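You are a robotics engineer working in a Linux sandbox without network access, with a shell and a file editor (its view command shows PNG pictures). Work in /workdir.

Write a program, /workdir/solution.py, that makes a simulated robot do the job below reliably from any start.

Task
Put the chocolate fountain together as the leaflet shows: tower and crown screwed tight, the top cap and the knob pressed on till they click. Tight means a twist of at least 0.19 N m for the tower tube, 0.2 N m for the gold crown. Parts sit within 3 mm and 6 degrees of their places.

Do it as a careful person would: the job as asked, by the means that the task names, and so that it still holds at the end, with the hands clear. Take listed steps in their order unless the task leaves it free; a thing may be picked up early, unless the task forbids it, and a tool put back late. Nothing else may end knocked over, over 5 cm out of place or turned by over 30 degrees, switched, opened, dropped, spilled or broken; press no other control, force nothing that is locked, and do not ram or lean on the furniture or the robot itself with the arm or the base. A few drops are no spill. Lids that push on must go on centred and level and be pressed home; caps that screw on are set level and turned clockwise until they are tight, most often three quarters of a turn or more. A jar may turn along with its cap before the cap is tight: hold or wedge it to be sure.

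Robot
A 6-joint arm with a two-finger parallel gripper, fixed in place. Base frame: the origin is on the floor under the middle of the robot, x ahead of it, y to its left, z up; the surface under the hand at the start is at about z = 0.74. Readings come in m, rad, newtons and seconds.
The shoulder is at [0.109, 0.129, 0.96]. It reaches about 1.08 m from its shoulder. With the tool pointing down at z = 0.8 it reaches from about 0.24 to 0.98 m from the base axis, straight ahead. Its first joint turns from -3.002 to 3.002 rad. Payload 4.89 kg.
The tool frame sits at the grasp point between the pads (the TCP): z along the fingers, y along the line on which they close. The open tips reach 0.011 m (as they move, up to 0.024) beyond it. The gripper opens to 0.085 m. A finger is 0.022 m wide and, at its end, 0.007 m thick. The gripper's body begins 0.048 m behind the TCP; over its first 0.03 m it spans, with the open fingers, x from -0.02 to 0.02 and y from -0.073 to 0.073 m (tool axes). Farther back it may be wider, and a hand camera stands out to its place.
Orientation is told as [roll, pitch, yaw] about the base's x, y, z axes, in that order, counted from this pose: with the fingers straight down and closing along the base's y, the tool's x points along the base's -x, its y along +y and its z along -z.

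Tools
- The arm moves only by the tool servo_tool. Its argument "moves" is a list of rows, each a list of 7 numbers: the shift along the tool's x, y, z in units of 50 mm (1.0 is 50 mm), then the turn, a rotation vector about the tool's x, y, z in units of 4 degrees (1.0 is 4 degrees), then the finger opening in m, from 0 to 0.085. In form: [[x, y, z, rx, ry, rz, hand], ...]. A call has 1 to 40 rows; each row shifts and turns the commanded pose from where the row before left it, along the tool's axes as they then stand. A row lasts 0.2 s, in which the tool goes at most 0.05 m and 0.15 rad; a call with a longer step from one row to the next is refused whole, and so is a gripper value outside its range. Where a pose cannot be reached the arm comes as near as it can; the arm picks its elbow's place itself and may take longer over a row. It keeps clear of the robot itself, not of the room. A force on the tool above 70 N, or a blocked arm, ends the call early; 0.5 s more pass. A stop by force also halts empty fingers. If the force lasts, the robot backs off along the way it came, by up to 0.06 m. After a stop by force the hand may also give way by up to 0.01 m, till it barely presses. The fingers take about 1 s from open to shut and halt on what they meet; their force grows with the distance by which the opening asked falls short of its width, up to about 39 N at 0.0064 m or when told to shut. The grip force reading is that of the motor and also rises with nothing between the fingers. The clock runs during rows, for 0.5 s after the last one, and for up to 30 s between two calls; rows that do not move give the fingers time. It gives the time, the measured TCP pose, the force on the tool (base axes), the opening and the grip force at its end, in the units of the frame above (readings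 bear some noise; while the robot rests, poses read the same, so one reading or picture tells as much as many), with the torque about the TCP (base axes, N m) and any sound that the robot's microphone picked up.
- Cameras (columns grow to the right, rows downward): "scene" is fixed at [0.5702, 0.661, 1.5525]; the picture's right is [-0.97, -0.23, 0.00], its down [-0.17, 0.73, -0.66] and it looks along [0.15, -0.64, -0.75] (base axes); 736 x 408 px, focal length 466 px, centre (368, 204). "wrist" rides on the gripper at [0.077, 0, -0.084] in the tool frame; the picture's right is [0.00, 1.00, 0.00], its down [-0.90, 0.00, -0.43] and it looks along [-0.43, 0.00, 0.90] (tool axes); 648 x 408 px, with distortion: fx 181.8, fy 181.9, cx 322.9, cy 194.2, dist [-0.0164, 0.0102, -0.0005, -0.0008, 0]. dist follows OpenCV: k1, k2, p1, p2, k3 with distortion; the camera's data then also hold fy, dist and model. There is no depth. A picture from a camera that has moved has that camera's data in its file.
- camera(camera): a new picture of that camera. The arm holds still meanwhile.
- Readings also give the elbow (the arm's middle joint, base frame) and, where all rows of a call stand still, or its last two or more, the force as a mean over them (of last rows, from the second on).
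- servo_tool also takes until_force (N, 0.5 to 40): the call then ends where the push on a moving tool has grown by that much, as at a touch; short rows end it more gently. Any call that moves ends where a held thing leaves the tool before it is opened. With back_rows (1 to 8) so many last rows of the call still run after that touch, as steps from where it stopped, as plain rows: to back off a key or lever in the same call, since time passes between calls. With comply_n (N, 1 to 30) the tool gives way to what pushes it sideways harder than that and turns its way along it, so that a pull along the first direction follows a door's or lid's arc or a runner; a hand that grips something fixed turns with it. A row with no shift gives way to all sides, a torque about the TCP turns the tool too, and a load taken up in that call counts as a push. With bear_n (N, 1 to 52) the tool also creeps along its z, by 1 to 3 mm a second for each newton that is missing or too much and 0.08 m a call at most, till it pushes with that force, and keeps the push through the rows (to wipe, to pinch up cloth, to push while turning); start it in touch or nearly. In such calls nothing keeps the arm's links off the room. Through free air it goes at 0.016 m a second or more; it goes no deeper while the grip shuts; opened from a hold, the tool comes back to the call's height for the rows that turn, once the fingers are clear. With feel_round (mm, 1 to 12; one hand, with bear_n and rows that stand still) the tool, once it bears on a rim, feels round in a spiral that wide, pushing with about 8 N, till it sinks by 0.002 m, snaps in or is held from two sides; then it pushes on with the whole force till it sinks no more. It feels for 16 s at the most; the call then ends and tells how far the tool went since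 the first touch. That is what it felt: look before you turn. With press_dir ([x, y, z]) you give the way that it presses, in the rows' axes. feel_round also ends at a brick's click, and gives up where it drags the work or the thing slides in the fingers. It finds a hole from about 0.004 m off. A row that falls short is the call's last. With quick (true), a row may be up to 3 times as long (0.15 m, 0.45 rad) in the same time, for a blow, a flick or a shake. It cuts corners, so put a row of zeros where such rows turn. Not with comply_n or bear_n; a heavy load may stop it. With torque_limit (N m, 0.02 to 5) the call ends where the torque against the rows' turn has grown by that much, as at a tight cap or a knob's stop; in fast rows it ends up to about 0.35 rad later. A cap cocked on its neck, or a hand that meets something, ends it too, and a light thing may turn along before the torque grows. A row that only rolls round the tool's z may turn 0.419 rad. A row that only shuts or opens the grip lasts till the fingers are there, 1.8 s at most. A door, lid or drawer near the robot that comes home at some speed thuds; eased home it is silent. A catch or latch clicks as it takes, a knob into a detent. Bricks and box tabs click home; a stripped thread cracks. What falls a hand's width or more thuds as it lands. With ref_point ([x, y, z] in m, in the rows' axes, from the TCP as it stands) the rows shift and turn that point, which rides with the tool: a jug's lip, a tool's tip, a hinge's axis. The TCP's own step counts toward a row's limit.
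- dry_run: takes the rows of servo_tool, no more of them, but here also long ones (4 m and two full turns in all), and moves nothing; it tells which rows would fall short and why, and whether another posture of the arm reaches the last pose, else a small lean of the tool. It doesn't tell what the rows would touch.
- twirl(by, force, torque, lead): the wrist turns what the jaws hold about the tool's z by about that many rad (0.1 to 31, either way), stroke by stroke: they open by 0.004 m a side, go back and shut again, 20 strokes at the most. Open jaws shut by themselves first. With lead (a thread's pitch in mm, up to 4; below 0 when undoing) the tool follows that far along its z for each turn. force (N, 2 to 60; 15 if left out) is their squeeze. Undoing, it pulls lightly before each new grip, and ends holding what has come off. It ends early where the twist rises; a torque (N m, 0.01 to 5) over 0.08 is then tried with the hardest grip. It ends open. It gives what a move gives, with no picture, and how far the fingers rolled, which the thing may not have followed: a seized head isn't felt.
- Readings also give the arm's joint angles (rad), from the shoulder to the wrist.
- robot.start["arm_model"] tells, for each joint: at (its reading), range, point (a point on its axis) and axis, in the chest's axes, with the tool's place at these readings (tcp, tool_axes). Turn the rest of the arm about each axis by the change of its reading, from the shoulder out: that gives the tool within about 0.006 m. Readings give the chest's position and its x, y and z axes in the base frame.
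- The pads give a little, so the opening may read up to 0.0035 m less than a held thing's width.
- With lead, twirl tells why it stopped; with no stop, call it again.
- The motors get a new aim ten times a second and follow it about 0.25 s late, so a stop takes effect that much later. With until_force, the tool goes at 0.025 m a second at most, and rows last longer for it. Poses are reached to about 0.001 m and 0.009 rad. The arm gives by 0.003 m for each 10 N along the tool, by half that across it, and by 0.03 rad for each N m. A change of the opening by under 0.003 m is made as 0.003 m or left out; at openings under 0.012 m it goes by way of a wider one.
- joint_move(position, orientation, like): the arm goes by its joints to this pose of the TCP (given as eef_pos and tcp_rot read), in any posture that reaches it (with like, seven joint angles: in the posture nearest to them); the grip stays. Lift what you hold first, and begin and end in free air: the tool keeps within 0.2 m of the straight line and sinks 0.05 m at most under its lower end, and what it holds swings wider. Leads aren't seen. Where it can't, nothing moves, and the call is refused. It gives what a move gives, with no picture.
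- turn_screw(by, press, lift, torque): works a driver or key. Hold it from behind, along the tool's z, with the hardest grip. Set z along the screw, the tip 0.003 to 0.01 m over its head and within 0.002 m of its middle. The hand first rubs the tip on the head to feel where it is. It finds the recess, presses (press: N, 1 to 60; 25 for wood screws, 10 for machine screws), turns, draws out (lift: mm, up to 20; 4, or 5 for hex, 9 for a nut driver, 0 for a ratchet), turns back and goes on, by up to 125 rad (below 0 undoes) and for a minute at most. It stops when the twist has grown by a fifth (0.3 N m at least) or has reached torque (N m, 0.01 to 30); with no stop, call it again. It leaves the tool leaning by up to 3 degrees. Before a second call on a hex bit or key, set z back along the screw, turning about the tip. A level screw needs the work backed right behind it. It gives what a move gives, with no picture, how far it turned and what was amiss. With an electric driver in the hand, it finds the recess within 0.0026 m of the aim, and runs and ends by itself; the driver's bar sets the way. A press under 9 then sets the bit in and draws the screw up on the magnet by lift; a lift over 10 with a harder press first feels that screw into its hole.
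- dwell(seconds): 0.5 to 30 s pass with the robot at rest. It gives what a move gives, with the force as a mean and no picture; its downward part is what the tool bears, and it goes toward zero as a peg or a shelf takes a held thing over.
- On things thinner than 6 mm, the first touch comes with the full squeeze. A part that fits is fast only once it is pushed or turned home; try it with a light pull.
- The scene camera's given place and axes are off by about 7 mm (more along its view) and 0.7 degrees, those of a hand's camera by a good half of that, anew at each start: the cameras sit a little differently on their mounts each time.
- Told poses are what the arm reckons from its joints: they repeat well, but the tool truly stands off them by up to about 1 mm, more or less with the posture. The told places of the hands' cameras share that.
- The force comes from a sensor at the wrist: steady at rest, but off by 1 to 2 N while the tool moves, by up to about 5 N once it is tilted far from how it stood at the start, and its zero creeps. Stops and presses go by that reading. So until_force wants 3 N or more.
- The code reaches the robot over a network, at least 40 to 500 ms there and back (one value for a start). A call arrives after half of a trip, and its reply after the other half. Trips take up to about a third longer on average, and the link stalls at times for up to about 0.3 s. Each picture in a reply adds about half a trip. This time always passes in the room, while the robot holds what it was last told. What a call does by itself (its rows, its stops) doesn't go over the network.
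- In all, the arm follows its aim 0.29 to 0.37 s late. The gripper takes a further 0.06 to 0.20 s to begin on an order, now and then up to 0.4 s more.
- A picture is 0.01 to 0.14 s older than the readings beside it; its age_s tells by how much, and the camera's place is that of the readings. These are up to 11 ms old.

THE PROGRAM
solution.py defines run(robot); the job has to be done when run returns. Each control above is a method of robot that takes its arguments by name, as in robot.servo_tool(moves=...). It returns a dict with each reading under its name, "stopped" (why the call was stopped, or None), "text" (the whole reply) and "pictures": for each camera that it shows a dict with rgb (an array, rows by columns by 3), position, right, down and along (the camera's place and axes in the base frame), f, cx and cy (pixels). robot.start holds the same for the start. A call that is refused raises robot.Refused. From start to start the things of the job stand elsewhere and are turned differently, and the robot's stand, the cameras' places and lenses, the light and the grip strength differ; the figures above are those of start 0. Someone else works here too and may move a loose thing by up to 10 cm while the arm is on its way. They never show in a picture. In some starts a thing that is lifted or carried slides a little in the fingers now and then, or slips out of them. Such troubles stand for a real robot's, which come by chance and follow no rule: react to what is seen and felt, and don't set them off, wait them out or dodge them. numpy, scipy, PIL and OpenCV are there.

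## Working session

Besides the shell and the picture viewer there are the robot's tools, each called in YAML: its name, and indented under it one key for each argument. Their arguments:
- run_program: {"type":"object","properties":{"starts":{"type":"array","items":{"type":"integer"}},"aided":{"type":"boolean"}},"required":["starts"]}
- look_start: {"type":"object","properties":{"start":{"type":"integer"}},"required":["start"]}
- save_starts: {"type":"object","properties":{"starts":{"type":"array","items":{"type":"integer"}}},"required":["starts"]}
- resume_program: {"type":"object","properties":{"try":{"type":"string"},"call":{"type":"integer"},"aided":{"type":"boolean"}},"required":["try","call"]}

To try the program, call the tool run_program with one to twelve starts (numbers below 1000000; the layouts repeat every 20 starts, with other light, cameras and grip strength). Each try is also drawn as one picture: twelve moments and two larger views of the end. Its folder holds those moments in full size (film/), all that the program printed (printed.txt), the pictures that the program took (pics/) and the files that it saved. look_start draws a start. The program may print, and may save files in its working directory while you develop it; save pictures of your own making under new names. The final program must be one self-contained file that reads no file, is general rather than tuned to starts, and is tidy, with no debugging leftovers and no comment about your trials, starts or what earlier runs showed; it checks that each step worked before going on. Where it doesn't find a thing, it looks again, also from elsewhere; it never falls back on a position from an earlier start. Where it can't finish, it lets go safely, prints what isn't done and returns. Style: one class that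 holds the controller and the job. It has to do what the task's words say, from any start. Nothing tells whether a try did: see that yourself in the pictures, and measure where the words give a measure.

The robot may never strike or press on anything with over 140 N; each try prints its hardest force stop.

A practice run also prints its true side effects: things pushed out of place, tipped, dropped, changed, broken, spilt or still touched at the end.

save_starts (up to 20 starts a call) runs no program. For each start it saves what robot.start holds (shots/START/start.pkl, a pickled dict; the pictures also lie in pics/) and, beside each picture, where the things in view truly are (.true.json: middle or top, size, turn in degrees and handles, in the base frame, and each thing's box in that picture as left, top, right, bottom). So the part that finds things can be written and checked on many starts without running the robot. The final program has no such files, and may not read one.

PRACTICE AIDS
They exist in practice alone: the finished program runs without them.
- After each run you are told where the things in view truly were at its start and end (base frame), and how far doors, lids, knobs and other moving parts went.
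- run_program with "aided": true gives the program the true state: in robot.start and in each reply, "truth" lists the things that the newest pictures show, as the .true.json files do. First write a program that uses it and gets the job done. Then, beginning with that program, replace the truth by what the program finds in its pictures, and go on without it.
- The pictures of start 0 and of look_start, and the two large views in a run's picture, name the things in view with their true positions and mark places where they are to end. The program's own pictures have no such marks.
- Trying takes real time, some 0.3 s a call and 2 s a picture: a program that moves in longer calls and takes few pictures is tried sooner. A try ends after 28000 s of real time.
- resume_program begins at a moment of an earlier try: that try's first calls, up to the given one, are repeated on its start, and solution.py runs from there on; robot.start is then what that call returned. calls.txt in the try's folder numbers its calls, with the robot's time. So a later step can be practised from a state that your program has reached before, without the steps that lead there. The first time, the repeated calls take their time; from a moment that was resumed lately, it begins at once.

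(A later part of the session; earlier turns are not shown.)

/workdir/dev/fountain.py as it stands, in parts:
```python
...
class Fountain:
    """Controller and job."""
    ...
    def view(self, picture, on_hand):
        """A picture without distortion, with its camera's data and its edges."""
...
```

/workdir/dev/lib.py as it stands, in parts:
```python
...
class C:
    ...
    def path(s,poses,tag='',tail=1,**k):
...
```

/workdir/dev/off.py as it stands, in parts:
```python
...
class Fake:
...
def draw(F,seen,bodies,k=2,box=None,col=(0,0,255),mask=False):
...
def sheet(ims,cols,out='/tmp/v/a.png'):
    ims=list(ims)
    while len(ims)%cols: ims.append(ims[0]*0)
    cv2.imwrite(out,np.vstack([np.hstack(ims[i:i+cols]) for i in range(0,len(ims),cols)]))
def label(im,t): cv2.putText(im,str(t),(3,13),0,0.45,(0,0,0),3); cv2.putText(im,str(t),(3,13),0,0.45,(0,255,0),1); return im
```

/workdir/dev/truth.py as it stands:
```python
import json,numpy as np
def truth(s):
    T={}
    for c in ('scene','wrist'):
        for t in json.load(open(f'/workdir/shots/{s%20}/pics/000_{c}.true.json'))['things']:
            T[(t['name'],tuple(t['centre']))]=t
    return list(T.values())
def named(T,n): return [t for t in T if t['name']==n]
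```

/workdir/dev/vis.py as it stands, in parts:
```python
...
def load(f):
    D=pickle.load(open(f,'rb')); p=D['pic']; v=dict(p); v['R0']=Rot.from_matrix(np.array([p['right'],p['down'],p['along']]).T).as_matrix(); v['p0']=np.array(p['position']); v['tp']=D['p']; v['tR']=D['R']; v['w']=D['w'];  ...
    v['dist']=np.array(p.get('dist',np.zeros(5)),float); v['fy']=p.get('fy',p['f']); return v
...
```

run_program:
  starts: [1,2,3,5,6,7,8,9,10,11,12,14]
  aided: true

```text
start 1: the program ran to its end; ended at 119 s after 70 calls; force stops 0; side effects: none; picture: runs/015_start1/film.png
truly, at the start (base frame, m): fountain base middle [0.37, -0.643, 0.789], turned -131.0 degrees; auger middle [0.55, -0.589, 0.837], turned -139.0 degrees; pierced guard ring middle [0.506, -0.547, 0.761], turned -68.0 degrees; large fountain tier middle [0.726, -0.502, 0.762], turned -55.0 degrees; black spacer middle [0.578, -0.437, 0.759], turned -70.0 degrees; middle fountain tier middle [0.228, -0.887, 0.765], turned -135.0 degrees; black spacer middle [0.212, -0.688, 0.758], turned 49.0 degrees; small fountain tier middle [0.551, -0.334, 0.762], turned -167.0 degrees; tower tube middle [0.308, -0.823, 0.834], turned -135.0 degrees; gold crown middle [0.258, -0.772, 0.761], turned -135.0 degrees; white top cap middle [0.167, -0.819, 0.761], turned 149.0 degrees; red knob middle [0.09, -0.863, 0.749], turned 136.0 degrees
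truly, at the end (base frame, m): fountain base middle [0.37, -0.643, 0.789], turned -131.0 degrees; auger middle [0.55, -0.589, 0.837], turned -139.0 degrees; pierced guard ring middle [0.506, -0.547, 0.761], turned -68.0 degrees; large fountain tier middle [0.726, -0.502, 0.762], turned -55.0 degrees; black spacer middle [0.578, -0.437, 0.759], turned -70.0 degrees; black spacer middle [0.212, -0.688, 0.758], turned 49.0 degrees; small fountain tier middle [0.551, -0.334, 0.762], turned -167.0 degrees; tower tube middle [0.308, -0.823, 0.834], turned -135.0 degrees; blue tier board middle [0.568, -0.495, 0.751], turned -139.0 degrees
bowl [ 0.3917 -0.6626  0.7395] 0.84 mount [-0.5  5.1  3.1  9.5  3.   6.4] box -40.4 0.27
t 45.3 13 40
t 118.3 36 93

start 2: the program ran to its end; ended at 126 s after 70 calls; force stops 0; side effects: none; picture: runs/015_start2/film.png
truly, at the start (base frame, m): fountain base middle [0.75, -0.256, 0.789], turned -87.0 degrees; auger middle [0.86, -0.055, 0.837], turned -77.0 degrees; pierced guard ring middle [0.79, -0.072, 0.761], turned -77.0 degrees; large fountain tier middle [0.839, 0.102, 0.764], turned 29.0 degrees; black spacer middle [0.686, -0.063, 0.759], turned -160.0 degrees; middle fountain tier middle [0.843, -0.507, 0.765], turned -91.0 degrees; black spacer middle [0.682, -0.406, 0.758], turned 177.0 degrees; small fountain tier middle [0.685, 0.064, 0.765], turned 151.0 degrees; tower tube middle [0.899, -0.378, 0.765], turned 89.0 degrees; gold crown middle [0.785, -0.404, 0.761], turned -91.0 degrees; white top cap middle [0.736, -0.47, 0.761], turned -91.0 degrees; red knob middle [0.744, -0.598, 0.749], turned -179.0 degrees; blue tier board middle [0.785, 0.004, 0.751], turned -77.0 degrees
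truly, at the end (base frame, m): fountain base middle [0.75, -0.256, 0.789], turned -87.0 degrees; auger middle [0.86, -0.055, 0.837], turned -77.0 degrees; pierced guard ring middle [0.79, -0.072, 0.761], turned -77.0 degrees; large fountain tier middle [0.839, 0.102, 0.764], turned 29.0 degrees; black spacer middle [0.686, -0.063, 0.759], turned -160.0 degrees; middle fountain tier middle [0.843, -0.507, 0.765], turned -91.0 degrees; black spacer middle [0.682, -0.406, 0.758], turned 177.0 degrees; small fountain tier middle [0.685, 0.064, 0.765], turned 151.0 degrees; tower tube middle [0.899, -0.378, 0.765], turned 89.0 degrees; gold crown middle [0.785, -0.404, 0.761], turned -91.0 degrees; white top cap middle [0.736, -0.47, 0.761], turned -91.0 degrees; red knob middle [0.744, -0.598, 0.749], turned -179.0 degrees; blue tier board middle [0.785, 0.004, 0.751], turned -77.0 degrees; fountain leaflet middle [1.086, -0.214, 0.873], turned -83.0 degrees
bowl [ 0.7802 -0.2547  0.7408] 0.83 mount [ 2.2 -0.4  8.2  5.4  4.7 -0.6] box 4.0 0.19
t 43.7 13 36
t 125.4 36 100

start 3: the program ran to its end; ended at 112 s after 70 calls; force stops 0; side effects: none; picture: runs/015_start3/film.png
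truly, at the start (base frame, m): fountain base middle [0.722, -0.205, 0.789], turned -95.0 degrees; auger middle [0.792, -0.031, 0.837], turned -83.0 degrees; pierced guard ring middle [0.721, -0.04, 0.761], turned -83.0 degrees; large fountain tier middle [0.788, 0.098, 0.765], turned 109.0 degrees; black spacer middle [0.859, -0.05, 0.756], turned 14.0 degrees; middle fountain tier middle [0.788, -0.466, 0.765], turned -90.0 degrees; black spacer middle [0.859, -0.365, 0.757], turned 170.0 degrees; small fountain tier middle [0.631, 0.067, 0.765], turned 152.0 degrees; tower tube middle [0.8, -0.364, 0.834], turned -90.0 degrees; gold crown middle [0.728, -0.364, 0.761], turned -90.0 degrees; white top cap middle [0.657, -0.439, 0.761], turned -78.0 degrees; red knob middle [0.75, -0.554, 0.749], turned -56.0 degrees; blue tier board middle [0.724, 0.036, 0.751], turned -83.0 degrees
truly, at the end (base frame, m): fountain base middle [0.722, -0.205, 0.789], turned -95.0 degrees; auger middle [0.792, -0.031, 0.837], turned -83.0 degrees; pierced guard ring middle [0.739, -0.016, 0.761], turned -83.0 degrees; large fountain tier middle [0.788, 0.098, 0.765], turned 109.0 degrees; black spacer middle [0.859, -0.05, 0.756], turned 14.0 degrees; middle fountain tier middle [0.788, -0.466, 0.765], turned -90.0 degrees; black spacer middle [0.859, -0.365, 0.757], turned 170.0 degrees; small fountain tier middle [0.631, 0.067, 0.765], turned 152.0 degrees; tower tube middle [0.8, -0.364, 0.834], turned -90.0 degrees; gold crown middle [0.728, -0.364, 0.761], turned -90.0 degrees; white top cap middle [0.657, -0.439, 0.761], turned -78.0 degrees; red knob middle [0.75, -0.554, 0.749], turned -56.0 degrees; blue tier board middle [0.724, 0.036, 0.751], turned -83.0 degrees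; fountain leaflet middle [1.005, -0.251, 0.873], turned -87.0 degrees
bowl [ 0.749  -0.2042  0.7399] 0.65 mount [  4.5   3.6   8.1  23.7 -21.7 -12.1] box -3.4 0.18
t 40.3 13 37
t 111.1 36 88

start 5: the program ran to its end; ended at 109 s after 70 calls; force stops 0; side effects: none; picture: runs/015_start5/film.png
truly, at the start (base frame, m): fountain base middle [0.474, -0.615, 0.789], turned -135.0 degrees; auger middle [0.661, -0.563, 0.837], turned -137.0 degrees; pierced guard ring middle [0.612, -0.51, 0.761], turned -137.0 degrees; large fountain tier middle [0.787, -0.432, 0.765], turned -50.0 degrees; black spacer middle [0.51, -0.44, 0.756], turned -84.0 degrees; middle fountain tier middle [0.338, -0.899, 0.764], turned 129.0 degrees; black spacer middle [0.314, -0.646, 0.756], turned 19.0 degrees; small fountain tier middle [0.639, -0.349, 0.765], turned 104.0 degrees; tower tube middle [0.415, -0.788, 0.834], turned -135.0 degrees; gold crown middle [0.364, -0.737, 0.761], turned -135.0 degrees; white top cap middle [0.176, -0.796, 0.757], turned 152.0 degrees; red knob middle [0.258, -0.796, 0.757], turned -168.0 degrees
truly, at the end (base frame, m): fountain base middle [0.474, -0.615, 0.789], turned -135.0 degrees; auger middle [0.661, -0.563, 0.837], turned -137.0 degrees; pierced guard ring middle [0.687, -0.464, 0.761], turned -139.0 degrees; large fountain tier middle [0.787, -0.432, 0.765], turned -50.0 degrees; black spacer middle [0.51, -0.44, 0.756], turned -84.0 degrees; black spacer middle [0.314, -0.646, 0.756], turned 19.0 degrees; small fountain tier middle [0.639, -0.349, 0.765], turned 104.0 degrees; gold crown middle [0.364, -0.737, 0.761], turned -135.0 degrees; white top cap middle [0.176, -0.796, 0.757], turned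 152.0 degrees; red knob middle [0.258, -0.796, 0.757], turned -168.0 degrees; blue tier board middle [0.675, -0.468, 0.751], turned -137.0 degrees
bowl [ 0.4945 -0.6364  0.7407] 0.86 mount [ 5.   1.8  2.8  3.1 -1.7  1.6] box -44.1 0.22
t 41.1 13 36
t 108.2 36 95

start 6: the program ran to its end; ended at 103 s after 70 calls; force stops 0; side effects: none; picture: runs/015_start6/film.png
truly, at the start (base frame, m): fountain base middle [0.77, -0.1, 0.789], turned -90.0 degrees; auger middle [0.85, 0.061, 0.837], turned -90.0 degrees; pierced guard ring middle [0.778, 0.061, 0.761], turned -90.0 degrees; large fountain tier middle [0.865, 0.193, 0.765], turned 45.0 degrees; black spacer middle [0.922, 0.036, 0.756], turned -95.0 degrees; middle fountain tier middle [0.807, -0.424, 0.765], turned -92.0 degrees; black spacer middle [0.9, -0.246, 0.756], turned -117.0 degrees; small fountain tier middle [0.703, 0.18, 0.765], turned 37.0 degrees; tower tube middle [0.687, -0.269, 0.767], turned -113.0 degrees; gold crown middle [0.785, -0.248, 0.761], turned 86.0 degrees; white top cap middle [0.718, -0.338, 0.761], turned -91.0 degrees; red knob middle [0.687, -0.412, 0.757], turned -64.0 degrees
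truly, at the end (base frame, m): fountain base middle [0.77, -0.1, 0.789], turned -90.0 degrees; auger middle [0.85, 0.061, 0.837], turned -90.0 degrees; pierced guard ring middle [0.778, 0.061, 0.761], turned -90.0 degrees; large fountain tier middle [0.865, 0.193, 0.765], turned 45.0 degrees; black spacer middle [0.922, 0.036, 0.756], turned -95.0 degrees; middle fountain tier middle [0.807, -0.424, 0.765], turned -92.0 degrees; black spacer middle [0.9, -0.246, 0.756], turned -117.0 degrees; small fountain tier middle [0.703, 0.18, 0.765], turned 37.0 degrees; tower tube middle [0.687, -0.269, 0.767], turned -113.0 degrees; gold crown middle [0.785, -0.248, 0.761], turned 86.0 degrees; white top cap middle [0.718, -0.338, 0.761], turned -91.0 degrees; red knob middle [0.687, -0.412, 0.757], turned -64.0 degrees; blue tier board middle [0.79, 0.136, 0.751], turned -90.0 degrees
bowl [ 0.7999 -0.1005  0.7402] 0.85 mount [-1.  -4.2 -3.2 -1.3  2.   2.9] box -1.0 0.25
t 39.7 13 35
t 102.4 36 94

start 7: the program ran to its end; ended at 99 s after 70 calls; force stops 0; side effects: none; picture: runs/015_start7/film.png
truly, at the start (base frame, m): fountain base middle [0.403, -0.615, 0.789], turned -135.0 degrees; auger middle [0.591, -0.544, 0.837], turned -130.0 degrees; pierced guard ring middle [0.536, -0.498, 0.761], turned -130.0 degrees; large fountain tier middle [0.681, -0.433, 0.765], turned 38.0 degrees; black spacer middle [0.429, -0.446, 0.756], turned -140.0 degrees; middle fountain tier middle [0.263, -0.851, 0.765], turned -135.0 degrees; black spacer middle [0.242, -0.642, 0.756], turned 140.0 degrees; small fountain tier middle [0.501, -0.357, 0.764], turned -12.0 degrees; tower tube middle [0.403, -0.761, 0.76], turned 40.0 degrees; gold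 crown middle [0.293, -0.737, 0.761], turned -135.0 degrees; white top cap middle [0.225, -0.759, 0.761], turned -12.0 degrees; red knob middle [0.141, -0.787, 0.757], turned 70.0 degrees
truly, at the end (base frame, m): fountain base middle [0.403, -0.615, 0.789], turned -135.0 degrees; auger middle [0.591, -0.544, 0.837], turned -130.0 degrees; pierced guard ring middle [0.536, -0.498, 0.761], turned -130.0 degrees; large fountain tier middle [0.681, -0.433, 0.765], turned 38.0 degrees; black spacer middle [0.429, -0.446, 0.756], turned -140.0 degrees; middle fountain tier middle [0.263, -0.851, 0.765], turned -135.0 degrees; black spacer middle [0.242, -0.642, 0.756], turned 140.0 degrees; small fountain tier middle [0.501, -0.357, 0.764], turned -12.0 degrees; tower tube middle [0.403, -0.761, 0.76], turned 40.0 degrees; gold crown middle [0.293, -0.737, 0.761], turned -135.0 degrees; white top cap middle [0.225, -0.759, 0.761], turned -12.0 degrees; red knob middle [0.141, -0.787, 0.757], turned 70.0 degrees; blue tier board middle [0.593, -0.448, 0.751], turned -130.0 degrees
bowl [ 0.4268 -0.633   0.7406] 0.59 mount [-4.5  2.4 -1.3  7.1 11.3  4.6] box -45.0 0.17
t 36.3 13 33
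t 98.5 36 77

start 8: the program ran to its end; ended at 92 s after 70 calls; force stops 0; side effects: none; picture: runs/015_start8/film.png
truly, at the start (base frame, m): fountain base middle [0.489, -0.509, 0.789], turned -135.0 degrees; auger middle [0.691, -0.439, 0.837], turned -140.0 degrees; pierced guard ring middle [0.645, -0.384, 0.761], turned -140.0 degrees; large fountain tier middle [0.797, -0.342, 0.765], turned 43.0 degrees; black spacer middle [0.595, -0.333, 0.759], turned 89.0 degrees; middle fountain tier middle [0.301, -0.803, 0.762], turned -46.0 degrees; black spacer middle [0.353, -0.587, 0.759], turned -135.0 degrees; small fountain tier middle [0.681, -0.217, 0.765], turned -22.0 degrees; tower tube middle [0.528, -0.739, 0.759], turned -53.0 degrees; gold crown middle [0.401, -0.635, 0.761], turned -135.0 degrees; white top cap middle [0.298, -0.652, 0.761], turned 176.0 degrees; red knob middle [0.374, -0.73, 0.757], turned -54.0 degrees; blue tier board middle [0.711, -0.345, 0.751], turned -140.0 degrees
truly, at the end (base frame, m): fountain base middle [0.489, -0.509, 0.789], turned -135.0 degrees; auger middle [0.691, -0.439, 0.837], turned -140.0 degrees; pierced guard ring middle [0.645, -0.384, 0.761], turned -140.0 degrees; large fountain tier middle [0.797, -0.342, 0.765], turned 43.0 degrees; black spacer middle [0.595, -0.333, 0.759], turned 89.0 degrees; middle fountain tier middle [0.301, -0.803, 0.762], turned -46.0 degrees; black spacer middle [0.353, -0.587, 0.759], turned -135.0 degrees; small fountain tier middle [0.681, -0.217, 0.765], turned -22.0 degrees; tower tube middle [0.528, -0.739, 0.759], turned -53.0 degrees; gold crown middle [0.401, -0.635, 0.761], turned -135.0 degrees; white top cap middle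 [0.298, -0.652, 0.761], turned 176.0 degrees; red knob middle [0.374, -0.73, 0.757], turned -54.0 degrees; blue tier board middle [0.711, -0.345, 0.751], turned -140.0 degrees
bowl [ 0.5099 -0.5295  0.74  ] 0.86 mount [ 4.   3.5 -4.5 -2.  -2.7 -1.2] box -45.0 0.37
t 36.2 13 34
t 92.0 36 84

start 9: the program ran to its end; ended at 97 s after 70 calls; force stops 0; side effects: none; picture: runs/015_start9/film.png
truly, at the start (base frame, m): fountain base middle [0.448, -0.511, 0.789], turned -134.0 degrees; auger middle [0.609, -0.452, 0.837], turned -135.0 degrees; pierced guard ring middle [0.59, -0.333, 0.761], turned 160.0 degrees; large fountain tier middle [0.76, -0.302, 0.763], turned -53.0 degrees; black spacer middle [0.537, -0.261, 0.758], turned -159.0 degrees; middle fountain tier middle [0.298, -0.745, 0.765], turned -135.0 degrees; black spacer middle [0.146, -0.659, 0.756], turned -147.0 degrees; small fountain tier middle [0.646, -0.205, 0.763], turned -1.0 degrees; tower tube middle [0.407, -0.704, 0.767], turned -123.0 degrees; gold crown middle [0.328, -0.631, 0.761], turned -135.0 degrees; white top cap middle [0.23, -0.663, 0.761], turned 60.0 degrees; red knob middle [0.173, -0.715, 0.755], turned 89.0 degrees; blue peg board middle [0.293, -0.683, 0.752], turned -135.0 degrees
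truly, at the end (base frame, m): fountain base middle [0.448, -0.511, 0.789], turned -134.0 degrees; auger middle [0.609, -0.452, 0.837], turned -135.0 degrees; pierced guard ring middle [0.59, -0.333, 0.761], turned 160.0 degrees; large fountain tier middle [0.76, -0.302, 0.763], turned -53.0 degrees; black spacer middle [0.537, -0.261, 0.758], turned -159.0 degrees; black spacer middle [0.146, -0.659, 0.756], turned -147.0 degrees; small fountain tier middle [0.646, -0.205, 0.763], turned -1.0 degrees; tower tube middle [0.407, -0.704, 0.767], turned -123.0 degrees; red knob middle [0.173, -0.715, 0.755], turned 89.0 degrees; blue tier board middle [0.619, -0.356, 0.751], turned -135.0 degrees
bowl [ 0.4691 -0.5314  0.7398] 0.83 mount [-0.8  2.6  1.6 -0.1  5.4 -9.8] box -43.1 0.3
t 38.1 13 34
t 96.4 36 88

start 10: the program ran to its end; ended at 115 s after 70 calls; force stops 0; side effects: none; picture: runs/015_start10/film.png
truly, at the start (base frame, m): fountain base middle [0.62, 0.343, 0.789], turned -43.0 degrees; auger middle [0.6, 0.544, 0.837], turned -43.0 degrees; pierced guard ring middle [0.551, 0.492, 0.761], turned -43.0 degrees; large fountain tier middle [0.446, 0.692, 0.763], turned -100.0 degrees; black spacer middle [0.497, 0.435, 0.759], turned 146.0 degrees; middle fountain tier middle [0.897, 0.212, 0.765], turned -177.0 degrees; black spacer middle [0.724, 0.21, 0.759], turned -45.0 degrees; small fountain tier middle [0.422, 0.508, 0.765], turned 51.0 degrees; tower tube middle [0.823, 0.309, 0.834], turned -45.0 degrees; gold crown middle [0.772, 0.258, 0.761], turned -45.0 degrees; white top cap middle [0.766, 0.144, 0.761], turned -19.0 degrees; red knob middle [0.837, 0.074, 0.753], turned -26.0 degrees
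truly, at the end (base frame, m): fountain base middle [0.62, 0.343, 0.789], turned -43.0 degrees; auger middle [0.6, 0.544, 0.837], turned -43.0 degrees; pierced guard ring middle [0.551, 0.492, 0.761], turned -43.0 degrees; large fountain tier middle [0.446, 0.692, 0.763], turned -100.0 degrees; black spacer middle [0.497, 0.435, 0.759], turned 146.0 degrees; middle fountain tier middle [0.897, 0.212, 0.765], turned -177.0 degrees; small fountain tier middle [0.422, 0.508, 0.765], turned 51.0 degrees; tower tube middle [0.823, 0.309, 0.834], turned -45.0 degrees; blue tier board middle [0.505, 0.552, 0.751], turned -43.0 degrees
bowl [0.6398 0.3644 0.7404] 0.77 mount [-1.8  0.5  2.6  6.2  3.3 -4.6] box 47.5 0.14
t 44.8 13 37
t 114.5 36 84

start 11: the program ran to its end; ended at 92 s after 70 calls; force stops 0; side effects: none; picture: runs/015_start11/film.png
truly, at the start (base frame, m): fountain base middle [0.876, -0.253, 0.789], turned 92.0 degrees; auger middle [0.751, -0.427, 0.837], turned 89.0 degrees; pierced guard ring middle [0.874, -0.428, 0.761], turned 71.0 degrees; large fountain tier middle [0.698, -0.605, 0.762], turned -123.0 degrees; black spacer middle [0.692, -0.399, 0.756], turned 172.0 degrees; middle fountain tier middle [0.74, 0.005, 0.765], turned 91.0 degrees; black spacer middle [0.919, 0.049, 0.759], turned 78.0 degrees; small fountain tier middle [0.938, -0.532, 0.764], turned 3.0 degrees; tower tube middle [0.639, -0.113, 0.76], turned 2.0 degrees; gold crown middle [0.806, -0.095, 0.761], turned 84.0 degrees; white top cap middle [0.831, -0.014, 0.761], turned 62.0 degrees; red knob middle [0.83, 0.103, 0.749], turned -35.0 degrees; fountain leaflet middle [0.531, -0.253, 0.873], turned 94.0 degrees
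truly, at the end (base frame, m): fountain base middle [0.876, -0.253, 0.789], turned 92.0 degrees; auger middle [0.751, -0.427, 0.837], turned 89.0 degrees; pierced guard ring middle [0.874, -0.428, 0.761], turned 71.0 degrees; large fountain tier middle [0.698, -0.605, 0.762], turned -123.0 degrees; black spacer middle [0.692, -0.399, 0.756], turned 172.0 degrees; middle fountain tier middle [0.74, 0.005, 0.765], turned 91.0 degrees; black spacer middle [0.919, 0.049, 0.759], turned 78.0 degrees; small fountain tier middle [0.938, -0.532, 0.764], turned 3.0 degrees; tower tube middle [0.639, -0.113, 0.76], turned 2.0 degrees; gold crown middle [0.806, -0.095, 0.761], turned 84.0 degrees; white top cap middle [0.831, -0.014, 0.761], turned 62.0 degrees; red knob middle [0.83, 0.103, 0.749], turned -35.0 degrees; blue peg board middle [0.81, -0.024, 0.752], turned 90.0 degrees
bowl [ 0.8462 -0.2533  0.7402] 0.83 mount [-2.  -1.7  5.2 -4.2  2.   3.9] box -178.5 0.08
t 33.7 13 33
t 91.7 36 75

start 12: the program ran to its end; ended at 108 s after 70 calls; force stops 0; side effects: none; picture: runs/015_start12/film.png
truly, at the start (base frame, m): fountain base middle [0.743, -0.085, 0.789], turned -92.0 degrees; auger middle [0.849, 0.093, 0.837], turned -85.0 degrees; pierced guard ring middle [0.778, 0.088, 0.761], turned -85.0 degrees; large fountain tier middle [0.854, 0.3, 0.762], turned 107.0 degrees; black spacer middle [0.706, 0.121, 0.759], turned 87.0 degrees; middle fountain tier middle [0.838, -0.364, 0.765], turned -91.0 degrees; black spacer middle [0.67, -0.428, 0.755], turned 43.0 degrees; small fountain tier middle [0.708, 0.221, 0.765], turned -47.0 degrees; tower tube middle [0.852, -0.263, 0.834], turned -91.0 degrees; gold crown middle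 [0.916, -0.242, 0.758], turned -12.0 degrees; white top cap middle [0.731, -0.327, 0.761], turned -91.0 degrees; red knob middle [0.864, -0.452, 0.749], turned -1.0 degrees
truly, at the end (base frame, m): fountain base middle [0.743, -0.085, 0.789], turned -92.0 degrees; auger middle [0.849, 0.093, 0.837], turned -85.0 degrees; pierced guard ring middle [0.778, 0.088, 0.761], turned -85.0 degrees; large fountain tier middle [0.854, 0.3, 0.762], turned 107.0 degrees; black spacer middle [0.706, 0.121, 0.759], turned 87.0 degrees; middle fountain tier middle [0.838, -0.364, 0.765], turned -91.0 degrees; black spacer middle [0.67, -0.428, 0.755], turned 43.0 degrees; small fountain tier middle [0.708, 0.221, 0.765], turned -47.0 degrees; tower tube middle [0.852, -0.263, 0.834], turned -91.0 degrees; gold crown middle [0.916, -0.242, 0.758], turned -12.0 degrees; white top cap middle [0.731, -0.327, 0.761], turned -91.0 degrees; red knob middle [0.864, -0.452, 0.749], turned -1.0 degrees; blue tier board middle [0.784, 0.163, 0.751], turned -85.0 degrees
bowl [ 0.7731 -0.0869  0.7402] 0.87 mount [ 2.4  1.6 -2.3  5.1 -6.3  6.9] box -1.4 0.27
t 36.7 13 36
t 107.9 36 93

start 14: the program ran to its end; ended at 91 s after 70 calls; force stops 0; side effects: none; picture: runs/015_start14/film.png
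truly, at the start (base frame, m): fountain base middle [0.491, -0.639, 0.789], turned -132.0 degrees; auger middle [0.676, -0.541, 0.837], turned -134.0 degrees; pierced guard ring middle [0.612, -0.505, 0.761], turned 35.0 degrees; large fountain tier middle [0.76, -0.454, 0.765], turned -56.0 degrees; black spacer middle [0.549, -0.393, 0.756], turned -115.0 degrees; middle fountain tier middle [0.288, -0.924, 0.763], turned -8.0 degrees; black spacer middle [0.291, -0.663, 0.756], turned -117.0 degrees; small fountain tier middle [0.679, -0.321, 0.765], turned 172.0 degrees; tower tube middle [0.24, -0.712, 0.765], turned 152.0 degrees; gold crown middle [0.37, -0.74, 0.761], turned -137.0 degrees; white top cap middle [0.331, -0.797, 0.761], turned -172.0 degrees; red knob middle [0.257, -0.806, 0.757], turned -50.0 degrees
truly, at the end (base frame, m): fountain base middle [0.491, -0.639, 0.789], turned -132.0 degrees; auger middle [0.676, -0.541, 0.837], turned -134.0 degrees; pierced guard ring middle [0.612, -0.505, 0.761], turned 35.0 degrees; large fountain tier middle [0.76, -0.454, 0.765], turned -56.0 degrees; black spacer middle [0.549, -0.393, 0.756], turned -115.0 degrees; middle fountain tier middle [0.288, -0.924, 0.763], turned -8.0 degrees; black spacer middle [0.291, -0.663, 0.756], turned -117.0 degrees; small fountain tier middle [0.679, -0.321, 0.765], turned 172.0 degrees; tower tube middle [0.24, -0.712, 0.765], turned 152.0 degrees; gold crown middle [0.37, -0.74, 0.761], turned -137.0 degrees; white top cap middle [0.331, -0.797, 0.761], turned -172.0 degrees; red knob middle [0.257, -0.806, 0.757], turned -50.0 degrees; blue tier board middle [0.684, -0.445, 0.751], turned -134.0 degrees
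bowl [ 0.5133 -0.6583  0.7394] 0.85 mount [ 0.2 -2.7 -1.6 -4.9 -4.2  1.7] box -41.6 0.32
t 37.3 13 37
t 91.0 36 85
```

run_program:
  starts: [15,16,17,18,19]
  aided: true

```text
start 15: the program ran to its end; ended at 89 s after 70 calls; force stops 0; side effects: none; picture: runs/016_start15/film.png
truly, at the start (base frame, m): fountain base middle [0.46, -0.656, 0.789], turned -134.0 degrees; auger middle [0.631, -0.592, 0.837], turned -130.0 degrees; pierced guard ring middle [0.576, -0.545, 0.761], turned -130.0 degrees; large fountain tier middle [0.696, -0.496, 0.765], turned -130.0 degrees; black spacer middle [0.51, -0.447, 0.758], turned 58.0 degrees; middle fountain tier middle [0.256, -0.955, 0.763], turned 118.0 degrees; black spacer middle [0.302, -0.702, 0.759], turned 7.0 degrees; small fountain tier middle [0.58, -0.359, 0.764], turned 100.0 degrees; tower tube middle [0.421, -0.857, 0.765], turned -116.0 degrees; gold crown middle [0.328, -0.772, 0.761], turned -135.0 degrees; white top cap middle [0.144, -0.837, 0.754], turned -123.0 degrees; red knob middle [0.342, -0.872, 0.757], turned -81.0 degrees
truly, at the end (base frame, m): fountain base middle [0.46, -0.656, 0.789], turned -134.0 degrees; auger middle [0.631, -0.592, 0.837], turned -130.0 degrees; pierced guard ring middle [0.576, -0.545, 0.761], turned -130.0 degrees; large fountain tier middle [0.696, -0.496, 0.765], turned -130.0 degrees; black spacer middle [0.51, -0.447, 0.758], turned 58.0 degrees; middle fountain tier middle [0.256, -0.955, 0.763], turned 118.0 degrees; black spacer middle [0.302, -0.702, 0.759], turned 7.0 degrees; small fountain tier middle [0.58, -0.359, 0.764], turned 100.0 degrees; tower tube middle [0.421, -0.857, 0.765], turned -116.0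 degrees; gold crown middle [0.328, -0.772, 0.761], turned -135.0 degrees; white top cap middle [0.144, -0.837, 0.754], turned -123.0 degrees; red knob middle [0.342, -0.872, 0.757], turned -81.0 degrees; blue tier board middle [0.634, -0.496, 0.751], turned -130.0 degrees
bowl [ 0.4816 -0.6774  0.7391] 0.81 mount [-0.1 -1.  -0.4  3.9 -5.3  3.2] box -43.8 0.3
t 36.1 13 33
t 89.3 36 83

start 16: the program ran to its end; ended at 98 s after 70 calls; force stops 0; side effects: none; picture: runs/016_start16/film.png
truly, at the start (base frame, m): fountain base middle [0.742, -0.24, 0.789], turned -90.0 degrees; auger middle [0.85, -0.089, 0.837], turned -90.0 degrees; pierced guard ring middle [0.715, -0.07, 0.761], turned 20.0 degrees; large fountain tier middle [0.838, 0.026, 0.765], turned -90.0 degrees; black spacer middle [0.921, -0.105, 0.756], turned 150.0 degrees; middle fountain tier middle [0.845, -0.579, 0.765], turned 108.0 degrees; black spacer middle [0.667, -0.446, 0.756], turned 59.0 degrees; small fountain tier middle [0.665, 0.029, 0.764], turned 66.0 degrees; tower tube middle [0.699, -0.386, 0.764], turned 109.0 degrees; gold crown middle [0.778, -0.414, 0.761], turned -90.0 degrees; white top cap middle [0.727, -0.502, 0.761], turned -82.0 degrees; red knob middle [0.749, -0.53, 0.757], turned 158.0 degrees
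truly, at the end (base frame, m): fountain base middle [0.742, -0.24, 0.789], turned -90.0 degrees; auger middle [0.85, -0.089, 0.837], turned -90.0 degrees; pierced guard ring middle [0.715, -0.07, 0.761], turned 20.0 degrees; large fountain tier middle [0.838, 0.026, 0.765], turned -90.0 degrees; black spacer middle [0.921, -0.105, 0.756], turned 150.0 degrees; middle fountain tier middle [0.845, -0.579, 0.765], turned 108.0 degrees; black spacer middle [0.667, -0.446, 0.756], turned 59.0 degrees; small fountain tier middle [0.665, 0.029, 0.764], turned 66.0 degrees; tower tube middle [0.699, -0.386, 0.764], turned 109.0 degrees; gold crown middle [0.778, -0.414, 0.761], turned -90.0 degrees; white top cap middle [0.727, -0.502, 0.761], turned -82.0 degrees; red knob middle [0.749, -0.53, 0.757], turned 158.0 degrees; blue tier board middle [0.79, -0.014, 0.751], turned -90.0 degrees; fountain leaflet middle [1.068, -0.235, 0.873], turned -89.0 degrees
bowl [ 0.7719 -0.2392  0.7401] 0.85 mount [-1.   0.2 -2.2 -0.8 -0.5  4.8] box 0.5 0.18
t 35.9 13 32
t 98.0 36 86

start 17: the program ran to its end; ended at 94 s after 70 calls; force stops 0; side effects: none; picture: runs/016_start17/film.png
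truly, at the start (base frame, m): fountain base middle [0.433, -0.57, 0.789], turned -136.0 degrees; auger middle [0.6, -0.512, 0.837], turned -140.0 degrees; pierced guard ring middle [0.554, -0.457, 0.761], turned -140.0 degrees; large fountain tier middle [0.681, -0.429, 0.765], turned -140.0 degrees; black spacer middle [0.522, -0.395, 0.759], turned -140.0 degrees; middle fountain tier middle [0.208, -0.823, 0.764], turned 134.0 degrees; black spacer middle [0.206, -0.694, 0.759], turned 19.0 degrees; small fountain tier middle [0.614, -0.249, 0.762], turned 50.0 degrees; tower tube middle [0.422, -0.759, 0.764], turned -82.0 degrees; gold crown middle [0.328, -0.701, 0.761], turned -135.0 degrees; white top cap middle [0.354, -0.8, 0.761], turned -47.0 degrees; red knob middle [0.26, -0.894, 0.749], turned 129.0 degrees; blue peg board middle [0.293, -0.754, 0.752], turned -135.0 degrees
truly, at the end (base frame, m): fountain base middle [0.433, -0.57, 0.789], turned -136.0 degrees; auger middle [0.6, -0.512, 0.837], turned -140.0 degrees; pierced guard ring middle [0.554, -0.457, 0.761], turned -140.0 degrees; large fountain tier middle [0.681, -0.429, 0.765], turned -140.0 degrees; middle fountain tier middle [0.208, -0.823, 0.764], turned 134.0 degrees; black spacer middle [0.206, -0.694, 0.759], turned 19.0 degrees; small fountain tier middle [0.614, -0.249, 0.762], turned 50.0 degrees; tower tube middle [0.422, -0.759, 0.764], turned -82.0 degrees; gold crown middle [0.328, -0.701, 0.761], turned -135.0 degrees; white top cap middle [0.354, -0.8, 0.761], turned -47.0 degrees; red knob middle [0.26, -0.894, 0.749], turned 129.0 degrees; blue tier board middle [0.619, -0.418, 0.751], turned -140.0 degrees
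bowl [ 0.4523 -0.5882  0.7391] 0.56 mount [-0.2  1.4  0.2  0.4  3.9  4.9] box -51.1 0.19
t 34.9 13 30
t 93.7 36 81

start 18: the program ran to its end; ended at 86 s after 70 calls; force stops 0; side effects: none; picture: runs/016_start18/film.png
truly, at the start (base frame, m): fountain base middle [0.401, -0.535, 0.789], turned -134.0 degrees; auger middle [0.595, -0.476, 0.837], turned -137.0 degrees; pierced guard ring middle [0.546, -0.423, 0.761], turned -137.0 degrees; large fountain tier middle [0.671, -0.388, 0.765], turned -137.0 degrees; black spacer middle [0.511, -0.323, 0.759], turned -121.0 degrees; middle fountain tier middle [0.247, -0.831, 0.764], turned 46.0 degrees; black spacer middle [0.245, -0.618, 0.759], turned -135.0 degrees; small fountain tier middle [0.6, -0.282, 0.765], turned 137.0 degrees; tower tube middle [0.426, -0.749, 0.76], turned -15.0 degrees; gold crown middle [0.293, -0.666, 0.761], turned -135.0 degrees; white top cap middle [0.166, -0.755, 0.761], turned 136.0 degrees; red knob middle [0.127, -0.703, 0.757], turned 154.0 degrees; blue peg board middle [0.258, -0.718, 0.752], turned -135.0 degrees
truly, at the end (base frame, m): fountain base middle [0.401, -0.535, 0.789], turned -134.0 degrees; auger middle [0.595, -0.476, 0.837], turned -137.0 degrees; pierced guard ring middle [0.546, -0.423, 0.761], turned -137.0 degrees; large fountain tier middle [0.671, -0.388, 0.765], turned -137.0 degrees; black spacer middle [0.511, -0.323, 0.759], turned -121.0 degrees; middle fountain tier middle [0.247, -0.831, 0.764], turned 46.0 degrees; black spacer middle [0.245, -0.618, 0.759], turned -135.0 degrees; small fountain tier middle [0.6, -0.282, 0.765], turned 137.0 degrees; tower tube middle [0.426, -0.749, 0.76], turned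 -15.0 degrees; gold crown middle [0.293, -0.666, 0.761], turned -135.0 degrees; white top cap middle [0.166, -0.755, 0.761], turned 136.0 degrees; red knob middle [0.127, -0.703, 0.757], turned 154.0 degrees; blue tier board middle [0.609, -0.381, 0.751], turned -137.0 degrees
bowl [ 0.4225 -0.5559  0.7403] 0.84 mount [-2.9 -1.7 -2.6 -5.1  3.9 -3.6] box -43.6 0.26
t 34.1 13 30
t 86.1 36 76

start 19: the program ran to its end; ended at 96 s after 70 calls; force stops 0; side effects: none; picture: runs/016_start19/film.png
truly, at the start (base frame, m): fountain base middle [0.52, -0.646, 0.789], turned -133.0 degrees; auger middle [0.692, -0.59, 0.837], turned -134.0 degrees; pierced guard ring middle [0.64, -0.54, 0.761], turned -134.0 degrees; large fountain tier middle [0.805, -0.473, 0.765], turned 122.0 degrees; black spacer middle [0.555, -0.454, 0.756], turned 154.0 degrees; middle fountain tier middle [0.354, -0.909, 0.765], turned 22.0 degrees; black spacer middle [0.36, -0.697, 0.759], turned 59.0 degrees; small fountain tier middle [0.661, -0.346, 0.763], turned 80.0 degrees; tower tube middle [0.504, -0.833, 0.764], turned -32.0 degrees; gold crown middle [0.399, -0.773, 0.761], turned -135.0 degrees; white top cap middle [0.306, -0.799, 0.761], turned -45.0 degrees; red knob middle [0.252, -0.81, 0.757], turned -48.0 degrees
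truly, at the end (base frame, m): fountain base middle [0.52, -0.646, 0.789], turned -133.0 degrees; auger middle [0.692, -0.59, 0.837], turned -134.0 degrees; pierced guard ring middle [0.64, -0.54, 0.761], turned -134.0 degrees; large fountain tier middle [0.805, -0.473, 0.765], turned 122.0 degrees; black spacer middle [0.555, -0.454, 0.756], turned 154.0 degrees; middle fountain tier middle [0.354, -0.909, 0.765], turned 22.0 degrees; black spacer middle [0.36, -0.697, 0.759], turned 59.0 degrees; small fountain tier middle [0.661, -0.346, 0.763], turned 80.0 degrees; tower tube middle [0.504, -0.833, 0.764], turned -32.0 degrees; gold crown middle [0.399, -0.773, 0.761], turned -135.0 degrees; white top cap middle [0.306, -0.799, 0.761], turned -45.0 degrees; red knob middle [0.252, -0.81, 0.757], turned -48.0 degrees; blue tier board middle [0.701, -0.495, 0.751], turned -134.0 degrees
bowl [ 0.5421 -0.6661  0.7405] 0.8 mount [ 0.8 -1.2 -1.2 -4.2  5.9  3.2] box -43.9 0.35
t 35.7 13 33
t 96.1 36 86
```

```bash
cd /workdir; cat >> dev/off.py <<'E'
import glob,os
KIND={'auger':'auger','tower tube':'tube','pierced guard ring':'guard','large fountain tier':'large tier','middle fountain tier':'middle tier','small fountain tier':'small tier','black spacer':'spacer','gold crown':'crown','white top cap':'cap','red knob':'knob'}
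def rundir(s,pre='01[456]'): return sorted(glob.glob(f'/workdir/runs/{pre}_start{s}'))[-1]
def loadview(F,f,keep_mount=True):
    D=pickle.load(open(f,'rb')); F.pos,F.rot,F.width=D['pos'],D['rot'],D['width']
    if not keep_mount: F.mount=D['mount']
    v=F.view(dict(D['pic'],rgb=cv2.imread(f[:-3]+'png')[:,:,::-1]),D['on_hand']); v.tag=D['tag']; v.truth=D['truth']; v.D=D; v.n=int(f[-7:-4]); return v
def loadrun(F,d,tags=None):
    out=[]
    for f in sorted(glob.glob(d+'/v*.pkl')):
        if tags is None or pickle.load(open(f,'rb'))['tag'].split()[0] in tags: out.append(loadview(F,f))
    return out
E
cat > /tmp/t3.py <<'E'
import sys; sys.path.insert(0,'/workdir/dev')
from off import *
F=Fountain(Fake(13)); V=loadrun(F,rundir(13),('cal','over'))
sheet([label(draw(F,v,[],1),v.n) for v in V[:12]],3)
E
python /tmp/t3.py
```

```text
(no output)
```

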